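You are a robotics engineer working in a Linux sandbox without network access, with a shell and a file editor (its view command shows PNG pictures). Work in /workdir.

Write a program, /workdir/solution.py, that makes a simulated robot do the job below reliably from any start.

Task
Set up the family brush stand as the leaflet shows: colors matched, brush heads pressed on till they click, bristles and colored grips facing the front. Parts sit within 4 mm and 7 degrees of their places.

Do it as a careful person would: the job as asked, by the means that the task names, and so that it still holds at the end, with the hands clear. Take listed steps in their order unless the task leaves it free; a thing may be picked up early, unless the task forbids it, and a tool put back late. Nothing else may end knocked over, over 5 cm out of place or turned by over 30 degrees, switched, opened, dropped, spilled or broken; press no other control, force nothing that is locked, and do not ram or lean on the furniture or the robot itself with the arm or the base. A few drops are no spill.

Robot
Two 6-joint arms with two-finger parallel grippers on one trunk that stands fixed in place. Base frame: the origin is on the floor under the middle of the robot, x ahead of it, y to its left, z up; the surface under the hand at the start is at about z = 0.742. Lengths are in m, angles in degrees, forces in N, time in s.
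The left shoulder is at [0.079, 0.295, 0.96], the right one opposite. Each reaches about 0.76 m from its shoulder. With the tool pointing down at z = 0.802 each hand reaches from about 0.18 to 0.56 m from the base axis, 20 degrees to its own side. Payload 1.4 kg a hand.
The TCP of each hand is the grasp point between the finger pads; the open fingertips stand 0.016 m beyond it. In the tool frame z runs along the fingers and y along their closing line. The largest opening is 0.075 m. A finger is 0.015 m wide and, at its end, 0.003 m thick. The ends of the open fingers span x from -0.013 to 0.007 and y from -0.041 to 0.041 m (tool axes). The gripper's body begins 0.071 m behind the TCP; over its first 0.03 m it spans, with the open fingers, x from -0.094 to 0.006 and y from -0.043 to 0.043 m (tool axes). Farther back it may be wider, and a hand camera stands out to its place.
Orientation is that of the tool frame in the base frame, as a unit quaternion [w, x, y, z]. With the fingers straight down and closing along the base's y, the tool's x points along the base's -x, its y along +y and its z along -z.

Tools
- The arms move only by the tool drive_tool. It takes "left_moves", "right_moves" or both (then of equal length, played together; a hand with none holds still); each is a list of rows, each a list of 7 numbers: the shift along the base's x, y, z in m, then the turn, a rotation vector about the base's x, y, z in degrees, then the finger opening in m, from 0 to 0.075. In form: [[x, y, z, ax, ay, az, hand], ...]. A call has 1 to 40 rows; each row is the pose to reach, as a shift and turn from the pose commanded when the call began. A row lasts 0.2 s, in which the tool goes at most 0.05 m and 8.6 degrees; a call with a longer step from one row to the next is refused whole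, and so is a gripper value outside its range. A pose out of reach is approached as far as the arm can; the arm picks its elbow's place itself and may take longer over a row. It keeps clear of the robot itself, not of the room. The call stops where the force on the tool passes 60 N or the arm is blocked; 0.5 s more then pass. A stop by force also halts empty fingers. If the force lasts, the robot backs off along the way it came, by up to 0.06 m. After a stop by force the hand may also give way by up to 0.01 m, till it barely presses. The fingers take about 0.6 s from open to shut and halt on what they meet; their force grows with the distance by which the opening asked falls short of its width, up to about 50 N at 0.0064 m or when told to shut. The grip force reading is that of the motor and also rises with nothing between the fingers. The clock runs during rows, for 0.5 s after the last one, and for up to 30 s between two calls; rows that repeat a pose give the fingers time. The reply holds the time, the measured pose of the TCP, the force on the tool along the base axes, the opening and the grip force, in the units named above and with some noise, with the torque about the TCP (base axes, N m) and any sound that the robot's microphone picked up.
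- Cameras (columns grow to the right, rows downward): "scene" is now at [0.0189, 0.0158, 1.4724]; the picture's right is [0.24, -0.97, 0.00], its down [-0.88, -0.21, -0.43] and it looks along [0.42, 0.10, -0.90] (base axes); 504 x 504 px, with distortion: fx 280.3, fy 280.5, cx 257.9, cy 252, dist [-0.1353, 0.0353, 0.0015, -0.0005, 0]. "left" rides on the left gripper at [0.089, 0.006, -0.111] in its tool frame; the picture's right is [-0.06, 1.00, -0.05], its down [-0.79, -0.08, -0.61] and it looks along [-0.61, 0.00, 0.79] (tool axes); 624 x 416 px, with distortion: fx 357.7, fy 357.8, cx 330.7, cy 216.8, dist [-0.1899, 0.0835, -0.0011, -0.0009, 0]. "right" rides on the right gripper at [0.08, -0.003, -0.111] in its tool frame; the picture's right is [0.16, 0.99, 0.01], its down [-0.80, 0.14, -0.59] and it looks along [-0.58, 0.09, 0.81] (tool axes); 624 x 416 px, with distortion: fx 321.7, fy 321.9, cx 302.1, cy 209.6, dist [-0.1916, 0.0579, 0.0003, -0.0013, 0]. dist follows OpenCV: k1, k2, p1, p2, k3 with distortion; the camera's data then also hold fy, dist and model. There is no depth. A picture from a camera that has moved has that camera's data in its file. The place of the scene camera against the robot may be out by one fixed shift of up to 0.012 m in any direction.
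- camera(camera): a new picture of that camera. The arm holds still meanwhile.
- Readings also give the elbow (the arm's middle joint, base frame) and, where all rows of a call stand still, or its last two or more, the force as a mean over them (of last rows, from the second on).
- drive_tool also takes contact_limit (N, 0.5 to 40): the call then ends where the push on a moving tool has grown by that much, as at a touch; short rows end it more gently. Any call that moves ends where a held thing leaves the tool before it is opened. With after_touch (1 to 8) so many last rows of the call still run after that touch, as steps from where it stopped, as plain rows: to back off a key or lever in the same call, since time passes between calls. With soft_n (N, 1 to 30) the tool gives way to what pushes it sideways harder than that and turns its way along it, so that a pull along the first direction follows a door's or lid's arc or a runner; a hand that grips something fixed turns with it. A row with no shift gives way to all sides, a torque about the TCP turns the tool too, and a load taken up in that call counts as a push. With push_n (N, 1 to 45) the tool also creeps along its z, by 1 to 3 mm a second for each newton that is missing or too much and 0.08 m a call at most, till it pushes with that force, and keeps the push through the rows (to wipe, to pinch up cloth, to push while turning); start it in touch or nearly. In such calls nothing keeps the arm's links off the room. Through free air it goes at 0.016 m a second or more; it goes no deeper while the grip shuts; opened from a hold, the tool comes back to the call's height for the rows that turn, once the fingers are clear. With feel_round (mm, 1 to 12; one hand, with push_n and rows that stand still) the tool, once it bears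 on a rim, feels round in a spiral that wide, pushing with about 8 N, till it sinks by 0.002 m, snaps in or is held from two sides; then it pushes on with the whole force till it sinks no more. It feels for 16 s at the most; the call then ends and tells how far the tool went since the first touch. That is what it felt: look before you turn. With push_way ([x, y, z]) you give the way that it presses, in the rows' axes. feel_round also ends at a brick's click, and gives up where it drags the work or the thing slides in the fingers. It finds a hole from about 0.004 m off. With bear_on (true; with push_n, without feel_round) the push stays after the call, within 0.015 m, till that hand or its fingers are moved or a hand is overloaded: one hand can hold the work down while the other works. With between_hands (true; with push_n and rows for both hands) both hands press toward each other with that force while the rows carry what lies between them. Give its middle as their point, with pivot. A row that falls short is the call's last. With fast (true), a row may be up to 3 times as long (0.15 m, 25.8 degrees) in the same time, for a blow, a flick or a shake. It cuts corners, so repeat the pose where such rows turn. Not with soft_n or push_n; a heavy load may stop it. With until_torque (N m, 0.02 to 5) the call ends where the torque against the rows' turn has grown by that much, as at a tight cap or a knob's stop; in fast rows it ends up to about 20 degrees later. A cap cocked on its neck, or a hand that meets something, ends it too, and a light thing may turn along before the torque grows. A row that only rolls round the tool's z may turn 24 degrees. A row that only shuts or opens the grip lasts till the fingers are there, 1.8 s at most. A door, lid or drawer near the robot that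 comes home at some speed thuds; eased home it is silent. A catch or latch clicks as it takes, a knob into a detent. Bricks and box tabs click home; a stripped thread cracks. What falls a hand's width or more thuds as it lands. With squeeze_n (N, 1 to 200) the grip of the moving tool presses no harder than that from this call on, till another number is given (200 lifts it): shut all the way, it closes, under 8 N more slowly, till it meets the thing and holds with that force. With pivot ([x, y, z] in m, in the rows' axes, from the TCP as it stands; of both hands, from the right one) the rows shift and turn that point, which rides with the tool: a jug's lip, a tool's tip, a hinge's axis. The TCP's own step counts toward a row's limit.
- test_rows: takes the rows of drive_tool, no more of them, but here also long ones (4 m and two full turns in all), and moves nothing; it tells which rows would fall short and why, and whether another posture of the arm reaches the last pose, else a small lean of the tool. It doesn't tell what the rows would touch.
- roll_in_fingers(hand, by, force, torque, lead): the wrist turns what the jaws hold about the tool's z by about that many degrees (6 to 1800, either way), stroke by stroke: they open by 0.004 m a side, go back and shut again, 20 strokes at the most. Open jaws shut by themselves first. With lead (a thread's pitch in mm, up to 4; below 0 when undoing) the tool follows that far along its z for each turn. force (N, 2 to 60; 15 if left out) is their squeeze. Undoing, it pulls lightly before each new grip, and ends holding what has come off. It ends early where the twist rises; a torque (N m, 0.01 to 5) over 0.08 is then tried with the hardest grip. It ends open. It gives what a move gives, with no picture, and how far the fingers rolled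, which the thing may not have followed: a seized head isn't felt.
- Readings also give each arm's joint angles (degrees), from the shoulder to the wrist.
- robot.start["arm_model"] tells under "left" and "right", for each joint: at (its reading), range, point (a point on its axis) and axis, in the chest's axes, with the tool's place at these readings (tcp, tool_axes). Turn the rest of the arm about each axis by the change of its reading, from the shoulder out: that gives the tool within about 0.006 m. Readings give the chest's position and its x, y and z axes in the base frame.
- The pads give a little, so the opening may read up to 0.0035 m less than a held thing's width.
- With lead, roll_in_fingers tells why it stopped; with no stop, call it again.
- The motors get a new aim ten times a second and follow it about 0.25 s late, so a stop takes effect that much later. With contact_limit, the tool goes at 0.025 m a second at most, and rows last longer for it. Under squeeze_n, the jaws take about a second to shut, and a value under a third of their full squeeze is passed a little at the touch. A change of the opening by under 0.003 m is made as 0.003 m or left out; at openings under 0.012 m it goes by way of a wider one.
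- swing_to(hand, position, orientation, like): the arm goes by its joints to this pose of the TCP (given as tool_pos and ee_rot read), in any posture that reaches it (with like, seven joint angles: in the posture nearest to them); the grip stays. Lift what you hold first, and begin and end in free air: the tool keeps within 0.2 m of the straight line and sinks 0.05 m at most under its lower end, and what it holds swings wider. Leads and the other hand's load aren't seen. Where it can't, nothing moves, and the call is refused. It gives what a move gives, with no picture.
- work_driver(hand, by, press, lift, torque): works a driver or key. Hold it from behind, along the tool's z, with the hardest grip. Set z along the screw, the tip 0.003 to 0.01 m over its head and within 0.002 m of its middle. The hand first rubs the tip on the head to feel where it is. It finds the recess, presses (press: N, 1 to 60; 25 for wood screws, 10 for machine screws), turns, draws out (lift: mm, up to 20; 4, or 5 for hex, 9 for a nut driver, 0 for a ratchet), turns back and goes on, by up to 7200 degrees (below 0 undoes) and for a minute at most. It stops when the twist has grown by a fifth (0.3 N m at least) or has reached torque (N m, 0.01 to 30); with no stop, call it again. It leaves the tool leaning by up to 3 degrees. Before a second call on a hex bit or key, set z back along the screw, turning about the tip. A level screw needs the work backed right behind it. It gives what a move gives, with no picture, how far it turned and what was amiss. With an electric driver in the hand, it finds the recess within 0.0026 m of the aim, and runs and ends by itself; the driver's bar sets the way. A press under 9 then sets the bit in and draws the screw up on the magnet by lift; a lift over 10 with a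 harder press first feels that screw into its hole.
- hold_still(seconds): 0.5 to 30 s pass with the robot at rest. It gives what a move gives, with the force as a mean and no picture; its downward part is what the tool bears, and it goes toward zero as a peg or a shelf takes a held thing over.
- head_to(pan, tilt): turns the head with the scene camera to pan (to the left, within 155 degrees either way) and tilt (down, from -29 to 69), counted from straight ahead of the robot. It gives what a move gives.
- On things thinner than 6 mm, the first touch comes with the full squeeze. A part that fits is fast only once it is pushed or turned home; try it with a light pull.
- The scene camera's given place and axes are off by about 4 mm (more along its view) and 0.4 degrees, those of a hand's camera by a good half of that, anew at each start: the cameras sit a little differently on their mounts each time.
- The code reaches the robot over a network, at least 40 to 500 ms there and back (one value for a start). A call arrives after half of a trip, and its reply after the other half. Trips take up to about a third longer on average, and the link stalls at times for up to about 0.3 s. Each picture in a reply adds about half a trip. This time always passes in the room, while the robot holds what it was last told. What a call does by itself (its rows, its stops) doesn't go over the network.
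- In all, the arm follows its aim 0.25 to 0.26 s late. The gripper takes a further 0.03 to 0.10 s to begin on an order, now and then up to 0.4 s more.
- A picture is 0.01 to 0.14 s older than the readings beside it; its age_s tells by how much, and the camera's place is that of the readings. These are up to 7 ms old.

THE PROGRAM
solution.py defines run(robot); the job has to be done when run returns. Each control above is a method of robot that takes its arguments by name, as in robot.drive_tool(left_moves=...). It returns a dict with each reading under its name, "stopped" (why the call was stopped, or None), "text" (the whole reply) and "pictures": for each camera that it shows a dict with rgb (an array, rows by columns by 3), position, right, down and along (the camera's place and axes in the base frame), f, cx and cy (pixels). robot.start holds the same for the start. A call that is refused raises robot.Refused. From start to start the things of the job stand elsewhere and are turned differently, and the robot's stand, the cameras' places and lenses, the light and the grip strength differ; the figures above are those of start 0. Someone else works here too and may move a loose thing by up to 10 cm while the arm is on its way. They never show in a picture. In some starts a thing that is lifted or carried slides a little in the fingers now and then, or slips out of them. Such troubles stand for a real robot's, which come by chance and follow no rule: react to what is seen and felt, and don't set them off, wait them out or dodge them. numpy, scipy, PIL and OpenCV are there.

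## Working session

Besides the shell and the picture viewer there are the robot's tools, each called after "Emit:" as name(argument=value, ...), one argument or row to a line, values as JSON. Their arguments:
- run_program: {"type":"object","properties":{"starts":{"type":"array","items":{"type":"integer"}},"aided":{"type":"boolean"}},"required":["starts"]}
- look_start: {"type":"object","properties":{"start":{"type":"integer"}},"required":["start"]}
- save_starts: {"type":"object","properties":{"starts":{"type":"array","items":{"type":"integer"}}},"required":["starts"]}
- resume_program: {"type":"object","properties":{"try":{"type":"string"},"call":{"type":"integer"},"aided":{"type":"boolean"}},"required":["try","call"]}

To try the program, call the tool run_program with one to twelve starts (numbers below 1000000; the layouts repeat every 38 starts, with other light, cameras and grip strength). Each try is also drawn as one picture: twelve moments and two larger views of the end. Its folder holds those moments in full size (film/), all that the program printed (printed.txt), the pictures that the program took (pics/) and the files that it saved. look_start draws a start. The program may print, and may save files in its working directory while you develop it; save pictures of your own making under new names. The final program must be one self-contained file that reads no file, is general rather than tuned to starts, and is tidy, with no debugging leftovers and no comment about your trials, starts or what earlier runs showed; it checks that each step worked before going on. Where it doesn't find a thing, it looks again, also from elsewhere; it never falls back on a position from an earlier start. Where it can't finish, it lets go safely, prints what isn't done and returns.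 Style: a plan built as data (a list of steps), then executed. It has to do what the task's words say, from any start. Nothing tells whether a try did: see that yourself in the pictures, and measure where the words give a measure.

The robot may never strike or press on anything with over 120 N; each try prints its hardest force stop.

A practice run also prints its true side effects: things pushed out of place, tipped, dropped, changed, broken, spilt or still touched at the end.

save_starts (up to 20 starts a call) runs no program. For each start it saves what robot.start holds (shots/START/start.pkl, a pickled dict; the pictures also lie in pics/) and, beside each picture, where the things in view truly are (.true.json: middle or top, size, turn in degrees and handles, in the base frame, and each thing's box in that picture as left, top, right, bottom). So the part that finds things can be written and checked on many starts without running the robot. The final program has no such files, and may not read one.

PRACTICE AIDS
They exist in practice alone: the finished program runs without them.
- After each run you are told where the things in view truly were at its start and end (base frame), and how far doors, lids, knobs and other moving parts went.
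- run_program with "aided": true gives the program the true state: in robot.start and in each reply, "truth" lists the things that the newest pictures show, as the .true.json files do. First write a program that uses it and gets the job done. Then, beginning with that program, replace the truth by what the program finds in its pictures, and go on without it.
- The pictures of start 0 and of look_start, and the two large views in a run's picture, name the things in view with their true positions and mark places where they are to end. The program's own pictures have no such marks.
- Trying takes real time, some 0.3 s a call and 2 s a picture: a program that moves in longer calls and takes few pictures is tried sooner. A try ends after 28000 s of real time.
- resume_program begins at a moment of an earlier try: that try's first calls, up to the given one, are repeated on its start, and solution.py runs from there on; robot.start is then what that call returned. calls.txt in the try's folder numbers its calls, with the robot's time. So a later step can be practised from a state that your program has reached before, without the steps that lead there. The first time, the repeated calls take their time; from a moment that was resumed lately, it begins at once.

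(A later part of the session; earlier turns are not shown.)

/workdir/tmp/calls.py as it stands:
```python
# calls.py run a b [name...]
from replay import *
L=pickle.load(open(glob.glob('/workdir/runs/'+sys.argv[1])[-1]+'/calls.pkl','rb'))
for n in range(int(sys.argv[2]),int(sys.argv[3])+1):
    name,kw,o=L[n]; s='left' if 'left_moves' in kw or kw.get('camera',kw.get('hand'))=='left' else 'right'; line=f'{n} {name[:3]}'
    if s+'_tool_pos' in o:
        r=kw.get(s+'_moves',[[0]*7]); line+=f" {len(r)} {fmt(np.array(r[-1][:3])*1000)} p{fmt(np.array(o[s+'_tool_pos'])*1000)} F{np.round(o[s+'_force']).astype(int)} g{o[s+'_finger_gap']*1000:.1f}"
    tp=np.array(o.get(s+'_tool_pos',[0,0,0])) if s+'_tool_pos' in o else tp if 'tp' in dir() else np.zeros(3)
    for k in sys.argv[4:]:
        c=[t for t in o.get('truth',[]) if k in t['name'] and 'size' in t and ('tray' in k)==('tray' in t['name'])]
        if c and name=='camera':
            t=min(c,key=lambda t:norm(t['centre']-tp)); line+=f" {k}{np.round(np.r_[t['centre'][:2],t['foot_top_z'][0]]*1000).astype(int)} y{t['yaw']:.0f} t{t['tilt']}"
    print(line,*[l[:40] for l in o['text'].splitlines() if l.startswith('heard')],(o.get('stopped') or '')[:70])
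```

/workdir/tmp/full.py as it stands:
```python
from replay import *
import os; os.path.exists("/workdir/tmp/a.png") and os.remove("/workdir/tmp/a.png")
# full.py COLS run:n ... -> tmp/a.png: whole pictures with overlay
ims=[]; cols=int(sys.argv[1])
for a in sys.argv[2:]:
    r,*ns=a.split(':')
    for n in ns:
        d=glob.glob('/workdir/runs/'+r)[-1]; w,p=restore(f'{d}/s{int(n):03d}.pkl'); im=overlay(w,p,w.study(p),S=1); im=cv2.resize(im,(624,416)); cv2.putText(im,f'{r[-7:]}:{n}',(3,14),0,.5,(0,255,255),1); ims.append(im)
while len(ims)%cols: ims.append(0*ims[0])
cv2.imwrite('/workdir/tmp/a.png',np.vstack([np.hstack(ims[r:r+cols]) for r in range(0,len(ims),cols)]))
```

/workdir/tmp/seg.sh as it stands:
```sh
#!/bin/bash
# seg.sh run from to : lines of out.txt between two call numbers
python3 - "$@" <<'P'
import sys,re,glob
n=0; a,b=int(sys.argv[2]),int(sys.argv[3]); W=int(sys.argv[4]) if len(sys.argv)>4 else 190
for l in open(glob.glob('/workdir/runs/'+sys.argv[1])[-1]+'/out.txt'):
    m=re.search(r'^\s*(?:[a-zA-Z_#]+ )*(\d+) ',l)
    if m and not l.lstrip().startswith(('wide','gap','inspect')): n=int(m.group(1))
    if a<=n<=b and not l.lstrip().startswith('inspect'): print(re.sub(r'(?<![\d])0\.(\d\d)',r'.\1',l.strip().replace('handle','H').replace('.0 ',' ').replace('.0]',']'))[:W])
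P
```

```bash
cd /workdir && cat src/p9_skills.py | head -330
```

```text
# ---------------------------------------------------------------- looking

HEAD_VIEWS = [(3, 58), (20, 55), (-15, 55), (3, 45), (3, 68)]
# Distance, azimuth (against the line from the shoulder) and pitch of the views for a search.
SEARCH_VIEWS = [(370, 0, 10), (360, 35, 20), (360, -35, 20), (290, 15, 0), (290, -60, 20), (290, 60, 20)]


class Scout:
    """Moves the hands about and finds things with the cameras."""

    def __init__(self, robot):
        self.robot, self.world = robot, World(robot)
        self.arms, self.picture = list(self.world.arms.values()), None
        self.parked = set()

    def look(self, arm):
        self.picture = self.world.shoot(arm.camera)
        return self.world.study(self.picture)

    def go(self, arm, tool, opening):
        """Takes a hand to a pose. Its fingers change their gap at the end of the way that has room for it."""
        goal, gaps = arm.trace([tool])[0], np.linspace(arm.gap, opening, 5)[:, None]
        room_here, room_there = clearance(self.world, np.array([arm.pose(), tool]), hand_balls(arm), gaps).min(0)
        if opening != arm.opening and room_here > min(room_there, 15):
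            arm.grip(opening)
        arm.follow(route(self.world, arm, goal), 110 if arm.held else 170)
        if opening != arm.opening:
            arm.grip(opening)
        if arm.adrift:
            arm.resume()

    def park(self, arm):
        if arm not in self.parked:
            side = SIDES[arm.side]
            self.go(arm, shift(285, 440 * side, 1025) @ aim(28 * side, 25), arm.opening)
            self.parked.add(arm)

    def clear_hands(self):
        for arm in self.arms:
            self.park(arm)

    def travel(self, arm, tool, opening=None):
        self.park(arm.other)
        self.parked.discard(arm)
        self.go(arm, tool, arm.opening if opening is None else opening)

    def view(self, arm, target, distance, swing, pitch):
        """Looks at a place with one hand's camera. Returns the matches, or None if there is no such view."""
        azimuth = heading(target - shoulder(arm.side)) + swing + RANDOM.uniform(-8, 8)
        tool = viewpoint(self.world, arm, target, distance, azimuth, pitch)[1]
        if tool is not None:
            with suppress(Trouble):
                self.travel(arm, tool, 75)
                return self.look(arm)
        return None

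    def inspect(self, thing, azimuth=None, pitch=25, distance=190):
        """Looks at a thing from close by, with the hand that has the better view. Tells whether it is there."""
        target, options = thing.middle(), []
        for arm in self.arms:
            way = heading(target - shoulder(arm.side)) + RANDOM.uniform(-40, 40) if azimuth is None else azimuth
            shortfall, tool = viewpoint(self.world, arm, target, distance + thing.radius, way, pitch)
            options.append((shortfall + (arm in self.parked), arm, tool))
        _, arm, tool = min(options, key=lambda option: option[0])
        if tool is None:
            raise Trouble(f'there is no view of the {thing.name}')
        self.travel(arm, tool, 75)
        match = self.look(arm).get(thing)
        return bool(match and match.good)

    def overlook(self, things):
        """Looks for large things with the scene camera."""
        self.clear_hands()
        for pan, dip in HEAD_VIEWS:
            self.robot.head_to(pan=pan, tilt=dip)
            picture = self.world.shoot(self.world.overview)
            self.world.study(picture)
            for thing in things:
                if not thing.known:
                    self.world.find(picture, thing, np.array([700 if thing.kind == 'leaflet' else 440, 70]),
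                                    480 if thing.kind == 'tray' else 280)
            if all(thing.known for thing in things):
                return

    def spot(self, things, centre, radius):
        """Looks for the things in the last picture, and drops finds that it does not bear out."""
        for thing in things:
            if thing.known and not thing.holder and thing.missed >= np.clip(thing.seen, 1, 2):
                thing.known = False
            if not thing.known:
                self.world.find(self.picture, thing, centre, radius)

    def search(self, things, centre, radius, views=SEARCH_VIEWS):
        """Looks at a place from several sides, till each of the missing things has been seen there a few times."""
        centre, missing = np.r_[centre[:2], self.world.table() + 10], [thing for thing in things if not thing.known]
        arm = min(self.arms, key=lambda arm: norm(centre - shoulder(arm.side)))
        for view in views:
            if all(thing.known and thing.seen > 2 for thing in missing):
                break
            if self.view(arm, centre, *view) is not None:
                self.spot(missing, centre, radius)
        for thing in missing:
            if thing.known and thing.seen < 2:
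                thing.known = self.recognise(thing)

    def search_everywhere(self, things):
        for centre in zip(*grid([340, 530], [30, -200, 260, -420, 480])):
            self.search(things, np.array(centre), 200, SEARCH_VIEWS[1:4])
        for thing in things:
            if not thing.known:
                raise Trouble(f'the {thing.name} is nowhere to be seen')

    def survey(self):
        """Finds all the things of the job."""
        world = self.world
        for kind in ('leaflet', 'stand', 'tray', 'tray', 'cup', 'floss', 'saucer', 'head', 'head', 'head'):
            world.add(kind)
        for colour in COLOURS:
            world.add('handle', colour)
            world.add('ring', colour)
        self.overlook(world.named('leaflet', 'stand', 'tray'))
        stand = world.named('stand')[0]
        for arm, kinds in zip(self.arms, (('cup', 'floss', 'handle'), ('saucer', 'ring', 'head'))):
            if stand.known:
                self.view(arm, stand.place(), 370, 20, 25)
            trays = [tray for tray in world.named('tray') if tray.known]
            for tray in sorted(trays, key=lambda tray: -SIDES[arm.side] * tray.place()[1]):
                self.search(world.named(*kinds), tray.place(), 220)
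        self.search_everywhere([thing for thing in world.things if thing.kind not in SCENERY])
        for tray in trays:
            world.furnish(tray, min(world.named('handle', 'head'), key=lambda t: norm(t.place() - tray.place())).kind)

    def recognise(self, thing):
        """Tells whether the thing is at or near the place where it should be."""
        for distance, leeway in ((190, 0), (240, 3), (170, 5)):
            thing.loosen([leeway] * 6 if thing.radius < 50 else [leeway, leeway, 0, 0, 0, leeway / 2])
            if self.inspect(thing, distance=distance):
                thing.missed = 0
                return True
        return False

    def verify(self, thing):
        """Looks whether a thing and what bears it are still there. What is not, counts as lost."""
        if thing.seated():
            self.verify(thing.holder)
        for tray in self.world.named('tray'):
            if tray.known and norm(tray.place() - thing.place()) < tray.radius + 20:
                tray.loosen([10, 10, 0, 0, 0, 3])
        if thing.located() and not self.recognise(thing):
            thing.pass_to(None)
            thing.known = False

    def relocate(self):
        """Finds the things again that are no longer where they were seen."""
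        for thing in self.world.things:
            if thing.located() and thing.missed > 2 and thing.kind not in SCENERY:
                self.verify(thing)
        for thing in self.world.things:
            if not thing.known and thing.kind not in SCENERY:
                self.search([thing], thing.place(), MOVED_BY + thing.height)
                if not thing.known and thing.kind == 'stand':
                    self.overlook([thing])
                if not thing.known and thing.kind == 'ring':
                    self.look_on_handle(thing)
                self.search_everywhere([thing])

    def look_on_handle(self, ring):
        """Looks whether a ring sits on its handle, wherever it was thought to be."""
        handle = self.world.named(f'{ring.colour} handle')[0]
        if handle.located() and self.inspect(handle):
            self.world.suppose(self.picture, ring, handle, shift(z=SHOULDER))

    def read_turn(self, thing):
        """Looks at a handle's grip or a head's bristles till it is clear which way they face."""
        raised = thing.place()[2] > self.world.table() + SHOULDER
        pitch, distance, wanted = (35, 180, 1) if thing.kind == 'handle' else (-20 if raised else 10, 150, 2)
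        thing.readings = 0
        for count, swing in enumerate((25, -25, 60, -60, 0, 100, -100)):
            self.inspect(thing, yaw(thing.pose()) + 90 + swing, pitch, distance)
            if thing.kind == 'head' and not thing.seated() and not (count and thing.readings):
                self.world.read_bristles(self.picture, thing)
            if thing.missed > 1 and not thing.seated():
                thing.known = False
                raise Trouble(f'the {thing.name} is not where it was')
            if thing.readings >= wanted and thing.doubt() < 1.5:
                return


# ---------------------------------------------------------------- handling

FIT_LENGTH = 14         # a head has to be pressed over the last part of its way
EDGE_TO_FLAT = 0.55     # and is at least this much wider across its edges than across its sides
PRESS_FORCES = (17, 24, 31, 38, 45, 52)
TURN_SLACK, TURN_LIMIT = 3.5, 7
# Where to try to put a thing in, along and across the line of sight.
TRIALS = [(0, 0), (0, 0), (2, 0), (-2, 0), (0, 2), (0, -2), (4, 0), (-4, 0)]


class Seat:
    """A place for a thing, given against the thing that bears it, or a spot to stand it on."""

    def __init__(self, bearer, offset):
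        self.bearer, self.offset = bearer, offset

    def pose(self):
        if not self.bearer:
            return self.offset
        to_front = turn(2, -yaw(self.bearer.local()) if self.bearer.seated() else 0)
        return self.bearer.pose() @ to_front @ self.offset

    def height(self, thing):
        return thing.place()[2] - self.pose()[2, 3]

    def holds(self, thing):
        off = inverse(self.pose()) @ thing.pose()
        return norm(off[:2, 3]) < 3 and abs(off[2, 3]) < 2.6 and tilt(off) < 4

    def guides(self, thing):
        off = inverse(self.pose()) @ thing.pose()
        return norm(off[:2, 3]) < 6 and -10 < off[2, 3] < 0.75 * HOLDS[thing.kind].depth and tilt(off) < 15

    def keeps(self, thing):
        """Whether the thing is far enough in to stay there if it is let go."""
        return self.guides(thing) and (thing.kind != 'head' or self.height(thing) < FIT_LENGTH - 3)

    def turn_left(self, thing):
        """The turn that would make the thing face the front."""
        return wrap(yaw(self.pose()) - yaw(thing.pose()), SYMMETRY[thing.kind]) if thing.kind in SYMMETRY else 0


class Worker(Scout):
    """Picks things up and puts them in their places."""

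    def __init__(self, robot):
        super().__init__(robot)
        self.seats, self.turns_left = {}, {}
        self.goal, self.last_grasp, self.taken_from = None, None, None

    def confirm(self, arm, thing, frame):
        """Checks that the thing is still at the pose that the grasp was planned for."""
        doubt = thing.doubt()
        match = self.look(arm).get(thing)
        change = difference(thing.pose(), frame)
        if match and match.share > 0.3 and not match.good and match.quality < 0.6 or norm(change[:3]) > 12:
            thing.missed += 3
            raise Trouble(f'the {thing.name} is not where it was')
        if norm(change[3:]) > 15 or thing.doubt() > doubt + 5:
            raise Trouble(f'the {thing.name} may have turned')

    def reach(self, thing, grasp):
        """Brings the fingers to the thing, going by the pictures."""
        arm, frame = grasp.arm, thing.pose()
        self.travel(arm, frame @ grasp.tool @ shift(z=-grasp.back), grasp.opening)
        for back in (0.4 * grasp.back, 2):
            self.confirm(arm, thing, frame)
            self.last_grasp, self.taken_from = grasp, thing.pose()
            arm.glide(thing.pose() @ grasp.tool @ shift(z=-back), 30)
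        self.look(arm)
        arm.settle(thing.pose() @ grasp.tool, [1.3, 1.3, 1.2, 3, 3, 4], tries=6)
        if norm(difference(thing.pose() @ grasp.tool, arm.pose()) / [5, 5, 4.5, 10, 10, 15]) > 1:
            raise Trouble(f'the fingers do not get to the {thing.name}')

    def grasp(self, thing, grasp):
        arm = grasp.arm
        self.reach(thing, grasp)
        arm.grip(0, HOLDS[thing.kind].squeeze)
        if abs(arm.gap - grasp.width) > 4.5:
            thing.missed += 3
            raise Trouble(f'the fingers missed the {thing.name}')
        spin = 2.5 if thing.kind == 'handle' else 1
        thing.loosen([0.8, 0.8, 0.4, 1.2, 1.2, spin] if upright(thing.pose()) else [2, 2, 1, 3, 3, 3])
        self.taken_from = thing.pose()
        thing.pass_to(arm)
        self.centre_in_fingers(thing)
        self.look(arm)

    def centre_in_fingers(self, thing):
        """Tells the filter that the thing's axis lies midway between the pads. Bristles push a head's top aside."""
        state, local = self.world.state, thing.local()
        state.loosen(thing.slots, [0, 2, 0, 0, 0, 0])
        level = (PADS - local[:3, 3]) @ local[:3, 2]
        arms = np.outer([level - 15, level + 15], local[:3, 2])
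        rows = state.pick(thing.slots, np.array([lever(arm)[1] for arm in arms]))
        lean = np.clip(1.5 * local[1, 1], -1, 1) * (thing.kind == 'head' and local[2, 2] < 0)
        state.tell(rows, np.array([-0.8, 0.8]) * lean - local[1, 3] - arms[:, 1], [0.3, 0.3])

    def still_held(self):
        return self.last_grasp.arm.gap > 0.6 * self.last_grasp.width

    def watch(self, thing):
        """Checks that the thing is still in the fingers and looks how it sits there."""
        if not self.still_held():
            raise Trouble(f'the {thing.name} has slipped out of the fingers')
        return self.look(thing.holder)

    def lift(self, thing):
        """Lifts the held thing. If it sat on a handle or a tray's rim and that comes up too, it is put back."""
        self.bring(thing, shift(z=LIFT) @ thing.pose())
        for other, match in self.watch(thing).items():
            origin = carry(inverse(other.pose()), self.taken_from[:3, 3])[:2]
            on_rim = other.kind == 'tray' and abs(max(np.abs(origin) - other.bodies[-1].high[:2])) < 5
            if match.quality < 0.4 and (on_rim or other.kind == 'handle' and other.seated() and norm(origin) < 6):
                self.bring(thing, self.taken_from)
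                self.release()
                raise (Stuck if on_rim else Trouble)(f'the {thing.name} is stuck on the {other.name}')

    def release(self):
        grasp, self.last_grasp = self.last_grasp, None
        arm, thing = grasp.arm, grasp.arm.held
        arm.relax()
        if thing:
            thing.pass_to(None)
            thing.loosen([1, 1, 1.5, 1.5, 1.5, 3])
        arm.grip(grasp.opening)
        arm.back_off(grasp.back)
        match = self.look(arm).get(thing)
        if thing and not (match and match.good):
            thing.missed += 3

    def bring(self, thing, frame, speed=30, force=0.0):
        if norm(difference(frame, thing.pose())[3:]) > 30:
            raise Trouble(f'the {thing.name} has swung in the fingers')
        thing.holder.glide(frame @ inverse(thing.local()), speed, force)

    def line_up(self, thing, seat, offset, tolerance):
        """Holds the thing at an offset from its seat, going by the pictures."""
        limits = [tolerance, tolerance, 1.6, 2.5, 2.5, 1.6 if thing.kind in SYMMETRY else 6]
        for _ in range(3):
```

```bash
cd /workdir && cat src/p9_skills.py | tail -n +331
```

```text
            self.watch(thing)
            goal = pose(offset) @ seat.pose()
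            if norm(difference(goal, thing.pose()) / limits) < 1.2:
                break
            thing.holder.settle(goal, limits, thing.local(), 8)

    def sink(self, thing, seat, height, leeway, forces):
        """Lowers the thing straight down to a height over its seat, and tells whether it got there."""
        for force in forces:
            self.bring(thing, shift(z=height - seat.height(thing)) @ thing.pose() if height else seat.pose(), 12, force)
            if seat.height(thing) < height + leeway + 1:
                self.watch(thing)
            if seat.height(thing) < height + leeway:
                return True
        return False

    def hover(self, thing, lowest):
        """Carries the held thing to that pose, or higher if the arm gets there."""
        arm, tools = thing.holder, shift(z=np.array([18, 9, 0])) @ lowest @ inverse(thing.local())
        self.travel(arm, tools[np.minimum(joint_margin(arm.solve(tools)), 3).argmax()])
        self.watch(thing)

    def insert(self, thing, seat):
        """Brings the held thing into its seat; a head only as far as it goes without pressing."""
        arm, depth = thing.holder, HOLDS[thing.kind].depth
        place = seat.bearer.place()
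        self.hover(thing, shift(z=depth + HOVER) @ seat.pose())
        along, start = unit((thing.place() - arm.camera.pose()[:3, 3]) * [1, 1, 0]), depth
        for count, (ahead, aside) in enumerate(TRIALS):
            offset = ahead * along + aside * np.cross(UP, along) + (start + 3) * UP
            self.bring(thing, pose(offset) @ seat.pose())
            self.line_up(thing, seat, offset, 0.6)
            if seat.bearer.missed > 1 or norm(seat.bearer.place() - place) > 15:
                seat.bearer.missed += 3
                raise Trouble(f'the {seat.bearer.name} is not where it was')
            entered = depth < 8 or start < depth - 8 or self.sink(thing, seat, depth - 8, 4, (0.3, 3))
            if entered and HOLDS[thing.kind].play > 1:
                self.line_up(thing, seat, 0.5 * UP, 0.7)
                if seat.height(thing) < 1.8:
                    return
            if entered and (thing.kind == 'head' or self.sink(thing, seat, 0, 2.8, (2, 5)) or count > 1):
                return
            start = seat.height(thing) if entered else depth
        raise Trouble(f'the {thing.name} does not go in')

    def press(self, head, seat):
        """Presses a head onto its shaft, harder each time, till it clicks."""
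        arm, clicks = head.holder, head.holder.clicks
        arm.grip(0, 200)
        for peak in PRESS_FORCES:
            forces = np.r_[np.arange(3, peak, 3), peak, peak, np.arange(peak - 5, 1, -5), 1, 0, 0]
            heights = np.interp(np.maximum.accumulate(forces), [3, 14], [FIT_LENGTH - 2, 1.5])
            heights = np.minimum(heights, max(seat.height(head), 0))
            with suppress(Trouble):     # the arm stalls when the head is home
                arm.bear(shift(z=heights) @ seat.pose() @ inverse(head.local()), forces)
            self.watch(head)
            if arm.clicks > clicks:
                return
            if not seat.guides(head):
                break
        if abs(seat.height(head)) > 1:
            raise Trouble('the head does not click')

    def stand_on(self, thing, spot):
        """Stands the held thing on a free spot."""
        seat = Seat(None, spot)
        self.travel(thing.holder, shift(z=LIFT) @ spot @ inverse(thing.local()))
        self.watch(thing)
        self.bring(thing, shift(z=5) @ spot)
        self.touch_down(thing, seat)

    def touch_down(self, thing, seat):
        self.line_up(thing, seat, 2.5 * UP, 1.2)
        self.sink(thing, seat, -0.5, 2.5, (0.7, 2))
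        self.release()
        self.world.rest(thing)

    def twist(self, thing, angle):
        """Turns a thing where it stands, as far toward angle as one grasp allows."""
        grasp, amount = plan_stroke(self.world, thing, angle)
        bearer, start = thing.holder, pose(thing.local()[:3, 3]) @ turn(2, yaw(thing.local()))
        self.grasp(thing, grasp)
        angles = np.linspace(0, amount, int(abs(amount) / 4) + 2)
        for part in np.array_split(angles, int(abs(amount) / 45) + 1):
            tools = shift(z=2.5) @ Seat(bearer, start).pose() @ turn(2, part) @ inverse(thing.local())
            grasp.arm.follow(grasp.arm.line(tools[0]) + grasp.arm.trace(tools[1:]), 60)
            if part[-1] != amount:
                self.watch(thing)
        self.touch_down(thing, Seat(bearer, start @ turn(2, amount)))

    def draw_out(self, ring):
        """Hooks a ring that lies in a tight place with the shut fingertips, and draws it into the open."""
        hook, way = plan_draw(self.world, ring)
        if hook:
            self.reach(ring, hook)
            ring.base = pose(way) @ ring.base
            hook.arm.glide(ring.pose() @ hook.tool, 15, 0.5)
            ring.loosen([5, 5, 0.5, 1, 1, 0])
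            self.release()
            if not self.inspect(ring):
                ring.missed += 3
                raise Trouble(f'the {ring.name} has not followed the fingers')

    def advance(self, thing, seat):
        """Does one thing that brings a part nearer to sitting in its seat."""
        self.world.rest(thing)
        if not upright(thing.pose()):
            if self.inspect(thing) and thing.kind == 'head':
                self.world.read_bristles(self.picture, thing)
        elif thing.kind == 'head':
            self.read_turn(thing)
        elif thing.kind == 'ring' and not seat.guides(thing):
            self.draw_out(thing)
        grasp, ending, spot = plan_carry(self.world, thing, seat.pose())
        on_shaft = thing.kind == 'head' and seat.guides(thing)
        if on_shaft and abs(seat.turn_left(thing)) > 10:
            return self.twist(thing, seat.turn_left(thing))
        if on_shaft:
            grasp = plan_stroke(self.world, thing, 1)[0]
        elif thing.kind == 'head' and spot is None and abs(yaw(ending)) > 1:
            return self.twist(thing, -yaw(ending))
        self.grasp(thing, grasp)
        gap = grasp.arm.gap
        if not on_shaft:
            self.lift(thing)
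            if spot is not None:
                return self.stand_on(thing, spot @ ending)
            self.insert(thing, Seat(seat.bearer, seat.offset @ ending))
        if thing.kind == 'head':
            if gap - grasp.arm.gap > EDGE_TO_FLAT:
                raise Trouble('the head has rolled in the fingers')
            self.press(thing, seat)
        seat.bearer.loosen([0.4, 0.4, 0, 0, 0, 1 if seat.bearer.seated() else 0.1])
        self.release()
        if thing.kind == 'head':
            self.fasten(thing, seat)

    def fasten(self, thing, seat):
        """Tells the filter that the thing stands upright in its seat and moves with what bears it."""
        state, play = self.world.state, HOLDS[thing.kind].play
        thing.pass_to(seat.bearer)
        thing.loosen([0.3, 0.3, 0.7, 0.5, 0.5, 0])
        errors = difference(seat.offset @ turn(2, yaw(thing.local())), thing.local())
        state.tell(state.pick(thing.slots[:5]), errors[:5], [play, play, 0.2, 0.12, 0.12])
        self.seats[thing] = seat

    def work_on(self, thing, seat):
        """Does what the part needs next, and tells whether it is finished."""
        if not thing.seated():
            for look in [self.inspect] + [self.look_on_handle] * (thing.kind == 'ring'):
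                if not seat.holds(thing) and norm(thing.place() - seat.pose()[:3, 3]) < 15:
                    look(thing)
            if not seat.holds(thing) or thing.kind == 'head' and thing not in self.seats:
                self.advance(thing, seat)
                return False
            self.fasten(thing, seat)
        return thing.kind != 'handle' or self.turn_to_front(thing)

    def turn_to_front(self, handle):
        """Tells whether a handle, and its head if it has one, face the front. If not, it turns them."""
        parts = [handle] + [head for head in self.world.named('head') if head.holder is handle]
        if abs(self.seats[handle].turn_left(handle)) < 20 + 2 * handle.doubt():
            for part in parts:
                self.read_turn(part)
        turns = [self.seats[part].turn_left(part) for part in parts]
        if abs(np.mean(turns)) < max(TURN_SLACK - np.ptp(turns) / 4, 0.6):
            self.turns_left[handle] = np.abs(turns).max()
            return True
        self.twist(handle, np.mean(turns))
        return False

    def unseat_shifted(self):
        """Takes the parts that are seen to lean or to have left their seats off the list of fitted ones."""
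        for thing, seat in self.seats.items():
            if thing.seated() and thing.kind != 'head' and not seat.holds(thing):
                thing.pass_to(None)
                thing.loosen([1, 1, 1, 2, 2, 2])

    def fit(self, thing, seat):
        """Gets one part into its seat, facing the front. Parts that have left their seats are put back first."""
        part, mishaps = thing, 0
        for _ in range(30):
            try:
                self.recover()
                self.relocate()
                self.unseat_shifted()
                part, self.goal = next((job for job in self.seats.items() if not job[0].seated()), (thing, seat))
                if self.work_on(part, self.goal) and part is thing:
                    return
            except Trouble as trouble:
                mishaps += 1
                if self.last_grasp:
                    part.failures.append(self.taken_from @ self.last_grasp.tool)
                if mishaps > 8 or isinstance(trouble, Stuck):
                    raise
        raise Trouble(f'the {part.name} does not sit right')

    def assemble(self, *parts):
        """Fits parts that are given as (name, name of the bearer, place on the bearer); the farthest comes first."""
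        jobs = [(name, Seat(self.world.named(bearer)[0], shift(*place))) for name, bearer, place in parts]
        for name, seat in sorted(jobs, key=lambda job: -job[1].pose()[0, 3]):
            spare = [thing for thing in self.world.named(name) if thing not in self.seats]
            self.fit(min(spare, key=lambda thing: norm(thing.place() - seat.pose()[:3, 3])), seat)

    def check(self, *kinds):
        """Looks at the fitted parts of those kinds once more, and puts right what has shifted."""
        for thing in self.world.named(*kinds):
            if not self.recognise(thing):
                thing.missed += 3
            self.fit(thing, self.seats[thing])

    def judge_heads(self):
        for handle, angle in self.turns_left.items():
            if angle > TURN_LIMIT:
                raise Trouble(f'the bristles on the {handle.name} are out of line with its grip')
        if sum(arm.clicks for arm in self.arms) < len(self.world.named('head')):
            raise Trouble('a head has gone down without a click')

    def put_aside(self, thing):
        """Stands the held thing on the nearest free spot that its hand can reach, or puts it back."""
        arm, world, grasp = thing.holder, self.world, self.last_grasp
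        for place in sorted(free_spots(world, thing), key=lambda place: norm(place - thing.place())):
            spots = pose(place) @ turn(2, np.arange(0, 360, 10))
            tools = spots @ inverse(thing.local())
            margin = np.min([joint_margin(arm.solve(shift(z=up) @ tools)) for up in (0, LIFT)], 0)
            merit = np.minimum(margin, arm_clearance(world, arm, shift(z=8) @ tools, hand_balls(arm), grasp.opening))
            if merit.max() > 3:
                self.stand_on(thing, spots[(merit + 0.01 * margin).argmax()])
                return
        self.stand_on(thing, self.taken_from)

    def recover(self):
        """Gets the hand empty and free after something has gone wrong."""
        if not self.last_grasp:
            return
        thing, seat, lost = self.last_grasp.arm.held, self.goal, not self.still_held()
        if thing and not lost and not seat.keeps(thing) and norm(thing.place() - self.taken_from[:3, 3]) > 6:
            thing.holder.rise(LIFT)
            return self.put_aside(thing)
        self.release()
        if thing and lost and norm(thing.place()[:2] - seat.pose()[:2, 3]) < 12:
            height, lean = (FIT_LENGTH, 16) if thing.kind == 'head' else (0, 2)
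            thing.put(pose(seat.pose()[:3, 3] + height * UP) @ turn(2, yaw(thing.pose())), [3, 3, 5, lean, lean, 10])
            thing.missed = 3
        elif thing and lost:
            thing.known = False

    def give_up(self):
        """Lets go safely and takes the hands away."""
        for action in (self.recover, self.clear_hands):
            try:
                action()
            except (Trouble, self.robot.Refused) as trouble:
                print(f'The hands may not be clear, because {trouble}.')
```

```bash
cd /workdir && cat src/p6_arm.py; python3 -m pyflakes --version 2>/dev/null; python3 -m pycodestyle --version 2>/dev/null; awk 'length>120 {print FILENAME": "FNR": "length}' src/p*.py
```

```text
# ---------------------------------------------------------------- the arms

STIFFNESS = np.array([80, 80, 80, 10, 10, 10]) * RAD
DRAG = np.array([0.33, 0.33, 0.32, 0.72, 0.7, 0.58])
LOAD_DRAG = np.array([0, 0.105, 0.125, 0.2, 0, 0])
PULSE_START = np.array([0.35, 0.9, 0.55, 0.45, 0.3, 0.25])
PULSE_GAIN = np.array([0.6, 0.75, 0.6, 0.5, 0.45, 0.42])
PULSE_SCATTER = np.array([0.08, 0.25, 0.2, 0.1, 0.1, 0.1])
SLACK = np.array([0.08, 0.1, 0.12, 0.2, 0.15, 0.15, 0.5, 0.5, 0.5])
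SUBSETS = [np.array([k >> j & 1 for j in range(6)], bool) for k in range(1, 64)]


def drag(torques):
    """How far friction holds each joint back under these loads."""
    return DRAG + LOAD_DRAG * np.abs(torques)


class Arm:
    """Moves one arm, with its joints' friction and its calibration taken into account."""

    def __init__(self, robot, state, side):
        self.robot, self.state, self.side = robot, state, side
        self.errors = state.add([1, 1.5, 1.5, 3, 1.5, 1.5] + [0, 0.06, 0.15, 0.4, 0.6, 0] + [0.03] * 6 + [0.3] * 6,
                                [0] * 12 + [-0.11, -0.055, -0.01, -0.02, -0.04, -0.04] + [0] * 6).reshape(4, 6)
        self.footing = state.add([9, 3, 6, 0.3, 0.6, 0], [0, 0, 0, 0, -0.9, 0])
        self.slack = state.add(SLACK)
        self.q, self.held, self.other, self.clicks, self.adrift = None, None, None, 0, False
        self.bias, self.pulses = np.array([0, -0.2, -0.2, 0, 0, 0]), np.array([PULSE_START, PULSE_START])
        self.listen(robot.start)
        self.command, self.opening = self.q.copy(), min(self.gap, 75)
        self.camera = Camera(state, side, robot.start['pictures'][side], self)

    def listen(self, reply):
        """Takes in the readings of a reply."""
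        told = pose(np.array(reply[self.side + '_tool_pos']) * 1000, from_quaternion(reply[self.side + '_ee_rot']))
        reckoned = links(self.side, np.delete(reply[self.side + '_joint angles'], 2))[-1]
        self.note(nudge(told, difference(reckoned, told) * [0, 0, 0, 0.5, 0.5, 0.5]))
        self.gap = reply[self.side + '_finger_gap'] * 1000
        self.reply = reply

    def note(self, read):
        q = joint_angles(self.side, read)
        if self.q is not None:
            self.state.fade(self.slack, SLACK, np.exp(-norm(q - self.q) / 30))
        self.read, self.q = read, q
        self.torques = gravity_torques(self.side, links(self.side, q))

    def causes(self, q, torques, lead=0.0):
        """What the joints' errors are proportional to: one, load, play and angle."""
        play, angles = np.tanh(2.2 * lead / drag(torques)), (q - [30, 20, 90, 50, 90, 0]) / 60
        return np.stack(np.broadcast_arrays(1, torques, play, angles), -2)

    def bend(self, causes):
        return (self.state.x[self.errors] * causes).sum(-2) + self.state.x[self.slack[:6]]

    def floor(self):
        """The shift and tilt of the whole arm."""
        twist = self.state.x[self.footing] + np.r_[self.state.x[self.slack[6:]], 0, 0, 0]
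        return nudge(pose(shoulder(self.side)), twist) @ pose(-shoulder(self.side))

    def present_causes(self):
        return self.causes(self.q, self.torques, self.command - self.bias - self.q)

    def pose(self):
        """Where the tool truly is."""
        return self.floor() @ links(self.side, self.q + self.bend(self.present_causes()))[-1]

    def twists(self, point):
        return joint_twists(self.side, links(self.side, self.q + self.bend(self.present_causes())),
                            carry(inverse(self.floor()), point))

    def rows(self):
        place, pick = self.pose()[:3, 3], self.state.pick
        twists = self.twists(place)
        return (pick(self.errors.ravel(), np.hstack([twists * cause for cause in self.present_causes()]))
                + pick(self.footing, lever(place - shoulder(self.side)))
                + pick(self.slack, np.c_[twists, np.eye(6)[:, :3]]))

    def bend_at(self, q):
        return self.bend(self.causes(np.asarray(q), gravity_torques(self.side, links(self.side, q))))

    def poses(self, q):
        """Where the tool would truly be at these joint readings."""
        return self.floor() @ links(self.side, q + self.bend_at(q))[-1]

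    def solve(self, tool):
        """The joint readings at which the tool truly has this pose."""
        q = joint_angles(self.side, inverse(self.floor()) @ tool)
        return q - self.bend_at(q)

    def send(self, commands, **options):
        """Plays a list of joint commands, one row each."""
        path = [self.command]
        for q in commands:
            path += divide(self.side, path[-1], np.clip(q, LOWEST - [0, 0, 8, 0, 0, 0], HIGHEST), 42, 7.5)
        for first in range(1, len(path), 40):
            start, chunk = links(self.side, self.command)[-1], path[first:first + 40]
            rows = [[*map(float, difference(tool, start) * [1e-3, 1e-3, 1e-3, 1, 1, 1]), self.opening / 1000]
                    for tool in links(self.side, chunk)[-1]]
            self.listen(self.robot.drive_tool(**{self.side + '_moves': rows}, **options))
            self.command = chunk[-1]
            self.clicks += sum(line.startswith('heard') and ('snap' in line or 'click' in line)
                               for line in self.reply['text'].splitlines())
            stop = self.reply['stopped']
            if stop:
                self.other.command = self.other.q.copy()
            if stop or 'out of reach' in self.reply['text']:
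                self.resume()
                raise Trouble(f'the {self.side} arm ' + (f'was {stop}' if stop else 'fell short'))

    def resume(self):
        """Sets the commanded pose to where the arm is. If that is refused, it is tried again in free air."""
        self.command, self.adrift = self.q.copy(), False
        try:
            self.listen(self.robot.swing_to(hand=self.side, position=[float(x) for x in self.read[:3, 3] / 1000],
                                            orientation=to_quaternion(self.read),
                                            like=self.reply[self.side + '_joint angles']))
        except self.robot.Refused:
            self.adrift = True

    def follow(self, path, speed=100.0, push=np.zeros(6)):
        """Goes through the joint angles of path. Each command leads its joint by what friction holds it back."""
        steps = [self.q]
        for q in path:
            steps += divide(self.side, steps[-1], q, 0.2 * speed, 0.04 * speed)
        steps = np.array(steps)
        ahead = steps[np.minimum(np.arange(len(steps)) + 2, len(steps) - 1)] - steps[np.maximum(np.arange(len(steps)) - 6, 0)]
        leads = drag(gravity_torques(self.side, links(self.side, steps))) * np.clip(ahead / 0.25, -1, 1)
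        commands = steps + self.bias + leads + np.outer(np.linspace(0, 1, len(steps)), push)
        self.send([*commands, commands[-1], commands[-1]])
        clear = np.abs(ahead[-1]) > 1
        if not push.any():
            self.bias += 0.15 * clear * np.clip(steps[-1] - self.q, -0.6, 0.6)

    def trace(self, tools):
        """Joint angles for a row of poses, all of which have to be within reach."""
        path = self.solve(np.array(tools))
        if joint_margin(path).min() < -2:
            raise Trouble('the place is out of reach')
        return list(path)

    def line(self, tool):
        """Joint angles along the straight way to a pose."""
        start = self.pose()
        twist = difference(tool, start)
        count = int(max(norm(twist[:3]) / 15, norm(twist[3:]) / 4)) + 1
        return self.trace([nudge(start, twist * k / count) for k in range(1, count + 1)])

    def glide(self, tool, speed=40.0, force=0.0):
        """Goes straight to a pose and presses down there with force (N)."""
        self.follow(self.line(tool), speed, self.pressing(force))

    def pressing(self, force):
        return -force * self.twists(self.pose()[:3, 3])[2] / RAD / 1000 / STIFFNESS

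    def bear(self, tools, forces):
        """Goes through the poses, pressing down at each with its force (N)."""
        self.send([self.solve(tool) + self.bias + self.pressing(force) for tool, force in zip(tools, forces)])

    def rise(self, height):
        self.slide(shift(z=np.linspace(0, height, 5)[1:]) @ self.pose())

    def back_off(self, distance):
        self.slide(self.pose() @ shift(z=-np.linspace(0, distance, 8)[1:]))

    def slide(self, tools):
        """Goes through the poses as closely as the joints allow."""
        self.follow(np.clip(self.solve(tools), LOWEST, HIGHEST), 40)

    def relax(self):
        self.send([self.q + self.bias])

    def settle(self, goal, tolerances, point=np.eye(4), tries=10):
        """Brings a frame that rides on the tool to goal, with short pulses that break the joints' friction."""
        weights, self.pulses = 1 / np.asarray(tolerances, float), (self.pulses + PULSE_START) / 2
        for _ in range(tries):
            frame = self.pose() @ point
            error = difference(goal, frame) * weights
            if norm(error) < 1:
                return True
            self.pulse(self.best_step(self.twists(frame[:3, 3]) * weights[:, None], error))
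        return norm(difference(goal, self.pose() @ point) * weights) < 1

    @staticmethod
    def best_step(twists, error):
        """The step of the joints that is likely to leave the least error. Coarse joints stay out if they can."""
        best, least = None, np.inf
        for chosen in SUBSETS:
            effects, step = (twists[:, chosen] ** 2).sum(0), np.zeros(6)
            step[chosen] = np.linalg.solve(twists[:, chosen].T @ twists[:, chosen] + np.diag(0.01 * effects),
                                           twists[:, chosen].T @ error)
            cost = norm(twists @ step - error) ** 2 + effects @ (0.5 * PULSE_SCATTER ** 2 + 0.01 * step ** 2)[chosen]
            if cost < least:
                best, least = step, cost
        return best

    def pulse(self, step):
        way, before = np.sign(step), self.q
        side, small = (way > 0).astype(int), np.abs(step) < 0.6
        rest = before + step + self.bias
        lead = rest + way * drag(self.torques)
        peak = lead + way * self.pulses[side, range(6)] + step / PULSE_GAIN - step
        self.send([np.where(small, rest, lead)] * (1 if small.all() else 2) + [np.where(small, peak, lead), rest])
        shortfall = np.clip(way * (before + step - self.q), -0.4, 0.4)
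        self.pulses[side, range(6)] += 0.5 * small * shortfall / PULSE_GAIN
        self.pulses = np.clip(self.pulses, PULSE_START - 0.5, PULSE_START + 0.8)

    def grip(self, opening, squeeze=None):
        self.opening = float(opening)
        self.send([self.command] * 2, **({'squeeze_n': squeeze} if squeeze else {}))

src/p4_pictures.py: 39: 121
src/p6_arm.py: 128: 126
src/p7_world.py: 340: 124
src/p8_planning.py: 166: 123
src/p8_planning.py: 199: 122
src/p8_planning.py: 301: 122
```

```bash
cd /workdir && tmp/seg.sh '052_*t59' 660 700 200; tmp/seg.sh '052_*t62' 25 60 200
```

```text
661 r head(150,.85,.76,0) [-4 -3.3 4.1 -0.8]
663 r head(165,.84,.48,0) [-4 -3.3 4.1 -0.8]
668 r head(67,.48,.56,3) [-2.8 -2.6 3.5 -0.9]
gap 12.5 in hand [-0.2 -0.3 -0.3 2 -0.3 -0.2]
wide head 1.25,2->1.63 [0 1.2 -5.8 3.8 0.5 0.6]
670 r head(55,.84,.79,5) [-5.6 -3.2 4.3 -0]
insert 670 head ending 0,0
672 r blueH(76,.75,1.16,0) head(62,.69,.54,0) [-7.3 -4.2 5.6 -1.3] [-5.1 -3.3 4 -0.5] est[0.8 1 53.4 -0.1 0.3 -0.3] true[3.1 2.1 51 2] tilt 5,0
674 r blueH(135,.76,1.28,1) head(65,.69,.54,1) [-7.9 -4.6 5.3 -1.3] [-5.1 -3.2 4 -0.5] est[0 0.4 24.5 -0.2 0.5 -0.3] true[3.1 2.1 23 2] tilt 5,0
676 r blueH(137,.66,1.20,25) bluering!(96,.15,.29,1) head(67,.69,.46,1) [-7.3 -3.9 5 -1.3] [-7 -5 4 -0.5] est[2.9 3.2 15.7 0.4 -0.1 -0.3] true[3.1 2.1 14 2] tilt 4,2
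wide blue ring .72,2->2.47 [1 0.8 2.1 0.2 1.2 -0.6]
679 r blueH(158,.84,1.36,6) head(82,.61,.64,11) [-6.9 -3.7 4.2 -1.7] [-5.8 -3.7 4 -0.6] est[0.3 0.8 6 -0.3 1.3 -0.7] true[2.1 1.1 5 2] tilt 4,1
681 r blueH(154,.77,1.34,8) head(84,.60,.66,6) [-6.1 -3.5 4.1 -1.7] [-5.7 -3.6 4 -0.6] est[1.4 1.3 5.4 0.5 0.5 -0.7] true[2.1 1.1 5 2] tilt 2,1
683 r blueH(160,.86,1.34,2) head(83,.60,.67,4) [-6.1 -3.4 4.1 -1.6] [-5.7 -2.6 4 -0.6] est[0.5 0.6 4.3 0.7 0.2 -0.6] true[1.1 1.1 4 2] tilt 2,0
## 684 heard: snap
## stopped 684 stopped in row 14 (right hand): the force on the tool passed its limit at 60 N (the readings are from after the stop); the commanded pose is now the measured one
686 r blueH(165,.87,1.38,6) head(64,.52,.50,3) [-5.2 -3.4 3.3 -1.7] [-5.6 -2.7 4 -0.7] est[1.4 0.5 -0.4 0.5 0.3 -0.6] true[1.1 1.1 0 2] tilt 2,0
690 r blueH(97,.88,1.37,0) head(119,.88,.86,3) [-5.9 -2.8 4.6 -1.6] [-5.9 -2.9 4 -0.7] est[-0.3 -0.1 0.9 -0 0.7 -0.6] true[0.1 0.1 0 2] tilt 1,0
DONE 690 1422s head est[-0 0 0.1 0 0 -0.4] true[0.1 0.1 0 2] tilt 1,0
693 r head(130,.92,1.05,2) [-3.1 -2.7 4.2 -3.1]
695 r head(117,.91,.86,2) [-3.1 -2.8 4.2 -1.6]
grasp 695 head right pitch 45 z 21 q [-5.3 30.2 137.6 -29.7 80.9 -9.8] doubt 0.9
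698 r head(120,.81,.68,2) [-3 -2.7 4 -1.6]
700 r head(136,.77,.47,1) [-3 -2.7 3.9 -1.6]
25 r
27 r
SURVEY 27 leaflet0- stand4[3 1.6 5.8 0.3] tray6[5.2 1.3 5.9 0.7] tray5[3.6 3 5.9 -0.1] cup4[3.5 3 5.8 0] floss4[2.4 2.9 5.9 -0.1] saucer5[4 0.8 5.6 0] head4[3.6 1.5 6.3 2.3] head4[4.1 1.8 6.3 2.5] hea
grasp 27 floss left pitch 40 z 39 q [-38.3 19.3 137.6 -15.8 84.1 -5.7] doubt 0.6
31 l cup!(171,.17,.22,16) pinkH!(178,.52,.60,3) floss(108,.78,1.25,1) [2.2 2.8 5.3 -0.2]
33 l pinkH!(159,.44,.56,0) floss(126,.79,1.15,21) [2 0.8 5.1 -1.1]
wide floss .55,1->1.84 [5.9 -0.6 13.3 0.5 8.9 -0.9]
35 l floss(107,.63,1.21,19) [-4.9 -8.3 4.9 0.5]
TROUBLE 41 the fingers do not get to the floss ['work_on', 'advance', 'grasp', 'grasp', 'reach', 'reach']
wide green H .88,3->1.44 [-10 3.8 14.3 -0.3 -0.1 -0.8]
wide floss .96,9->2.18 [8.3 1.5 15.4 -0.5 -3.7 0.7]
45 l pinkH!(157,.25,.25,11) floss(108,.86,1.32,21) [-8.8 -6.8 4.7 -0.7]
wide blue H .78,26->1.68 [3.4 6.9 16.2 -0.8 -2.7 0.6]
48 l pinkH!(211,.24,.22,9) [-17.5 -5 4.8 1.2]
50 l pinkH(184,.56,.66,13) [-6 -3.3 3.3 0.9]
grasp 50 floss left pitch 40 z 39 q [-48.7 47.1 84.2 60.2 50.9 -106.3] doubt 0.6
53 l cup!(139,.31,.07,2) blueH!(143,.29,.29,2) greenH!(175,.45,.52,7) floss(100,.82,1.33,18) [-3.2 -0 4.8 0.3]
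55 l cup!(152,.09,-.06,0) greenH!(143,.38,.45,1) floss(115,.86,1.21,3) [-1.5 1.2 4.8 0.5]
57 l cup!(124,.06,-.07,1) floss(140,.75,1.14,3) [-0.8 1.4 4.8 0.4]
60 l cup!(125,.06,-.08,0) floss(69,.84,1.28,2) [-0 1.8 5 -0.2]
gap 17.7 in hand [0 0.3 0.4 -0.5 0.2 -0]
```

```bash
cd /workdir && python3 tmp/calls.py '052_*t62' 27 46 'tray' 'cup' 'floss' 2>&1 | cut -c1-260; ls runs | tail -14; ls runs/052_start62 | head -20; ls runs/052_start62/pics | head -30
```

```text
27 cam tray[404 -88 750] y-84 t0 cup[309 427 754] y-83 t0 floss[367 526 754] y-150 t0 
28 dri 18 [-46.8 -393.7 130.2] p[282.5 -440.9 1019.7] F[2 0 1] g75.0 
29 dri 2 [0.0 0.0 0.0] p[283.2 434.6 1018.8] F[1 0 1] g60.0 
30 dri 11 [43.8 67.2 -187.9] p[330.1 503.1 834.4] F[0 0 0] g60.0 
31 cam tray[355 474 750] y-94 t0 cup[361 472 754] y-78 t0 floss[367 526 754] y-150 t0 
32 dri 12 [30.6 19.7 -19.8] p[353.5 519.0 813.0] F[-1 -2  3] g60.0 
33 cam tray[355 474 750] y-94 t0 cup[370 480 754] y-78 t1 floss[367 528 754] y-149 t0 
34 dri 9 [10.9 8.2 -18.2] p[377.1 536.2 812.6] F[-4 -2 11] g59.8 
35 cam tray[364 478 750] y-95 t0 cup[395 497 753] y-79 t4 floss[379 543 754] y-142 t0 
36 dri 5 [5.3 7.8 -2.1] p[389.7 544.7 811.7] F[-4 -1 13] g59.8 
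37 dri 4 [-0.6 -1.0 0.6] p[390.0 544.2 811.7] F[-5 -1  8] g59.8 
38 dri 4 [-0.0 -0.4 0.1] p[389.8 545.1 811.7] F[-4 -1 10] g59.8 
39 dri 4 [-0.0 -0.2 0.1] p[389.9 545.1 811.8] F[-3 -2 10] g59.8 
40 dri 4 [-0.1 -0.1 0.0] p[390.1 545.5 811.6] F[-4 -2 10] g59.8 
41 dri 4 [-0.1 -0.1 0.1] p[389.7 546.4 811.9] F[-3 -2  7] g60.0 
42 dri 1 [16.1 11.0 20.9] p[390.3 546.5 812.6] F[-2 -2  3] g60.0 
43 dri 2 [0.0 0.0 0.0] p[390.4 546.6 812.8] F[-2 -1  4] g60.0 
44 dri 17 [-40.0 -27.4 39.8] p[355.2 523.3 851.5] F[ 2  1 -1] g60.0 
45 cam tray[375 482 750] y-95 t0 cup[406 507 754] y-68 t0 floss[388 551 754] y-145 t0 
46 dri 2 [0.0 0.0 0.0] p[354.5 522.4 851.0] F[ 2  1 -1] g75.0 
050_start70
051_start0
052_start45
052_start49
052_start53
052_start54
052_start55
052_start56
052_start57
052_start58
052_start59
052_start60
052_start61
052_start62
calls.pkl
calls.txt
film
film.png
out.txt
pics
printed.txt
s004.pkl
s006.pkl
s008.pkl
s010.pkl
s012.pkl
s014.pkl
s017.pkl
s019.pkl
s021.pkl
s023.pkl
s025.pkl
s027.pkl
s031.pkl
000_left.json
000_left.png
000_right.json
000_right.png
000_scene.json
000_scene.png
005_scene.json
005_scene.png
008_left.json
008_left.png
010_left.json
010_left.png
013_left.json
013_left.png
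016_left.json
016_left.png
018_left.json
018_left.png
023_right.json
023_right.png
025_right.json
025_right.png
028_right.json
028_right.png
031_right.json
031_right.png
033_right.json
033_right.png
036_right.json
036_right.png
```

```bash
cd /workdir && python3 tmp/full.py 2 052_start62:17 052_start62:31 052_start62:33 052_start62:45 && ls -la tmp/a.png && cat runs/052_start62/printed.txt | head
```

```text
-rw-r--r-- 1 agent agent 1583849 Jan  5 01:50 tmp/a.png
```

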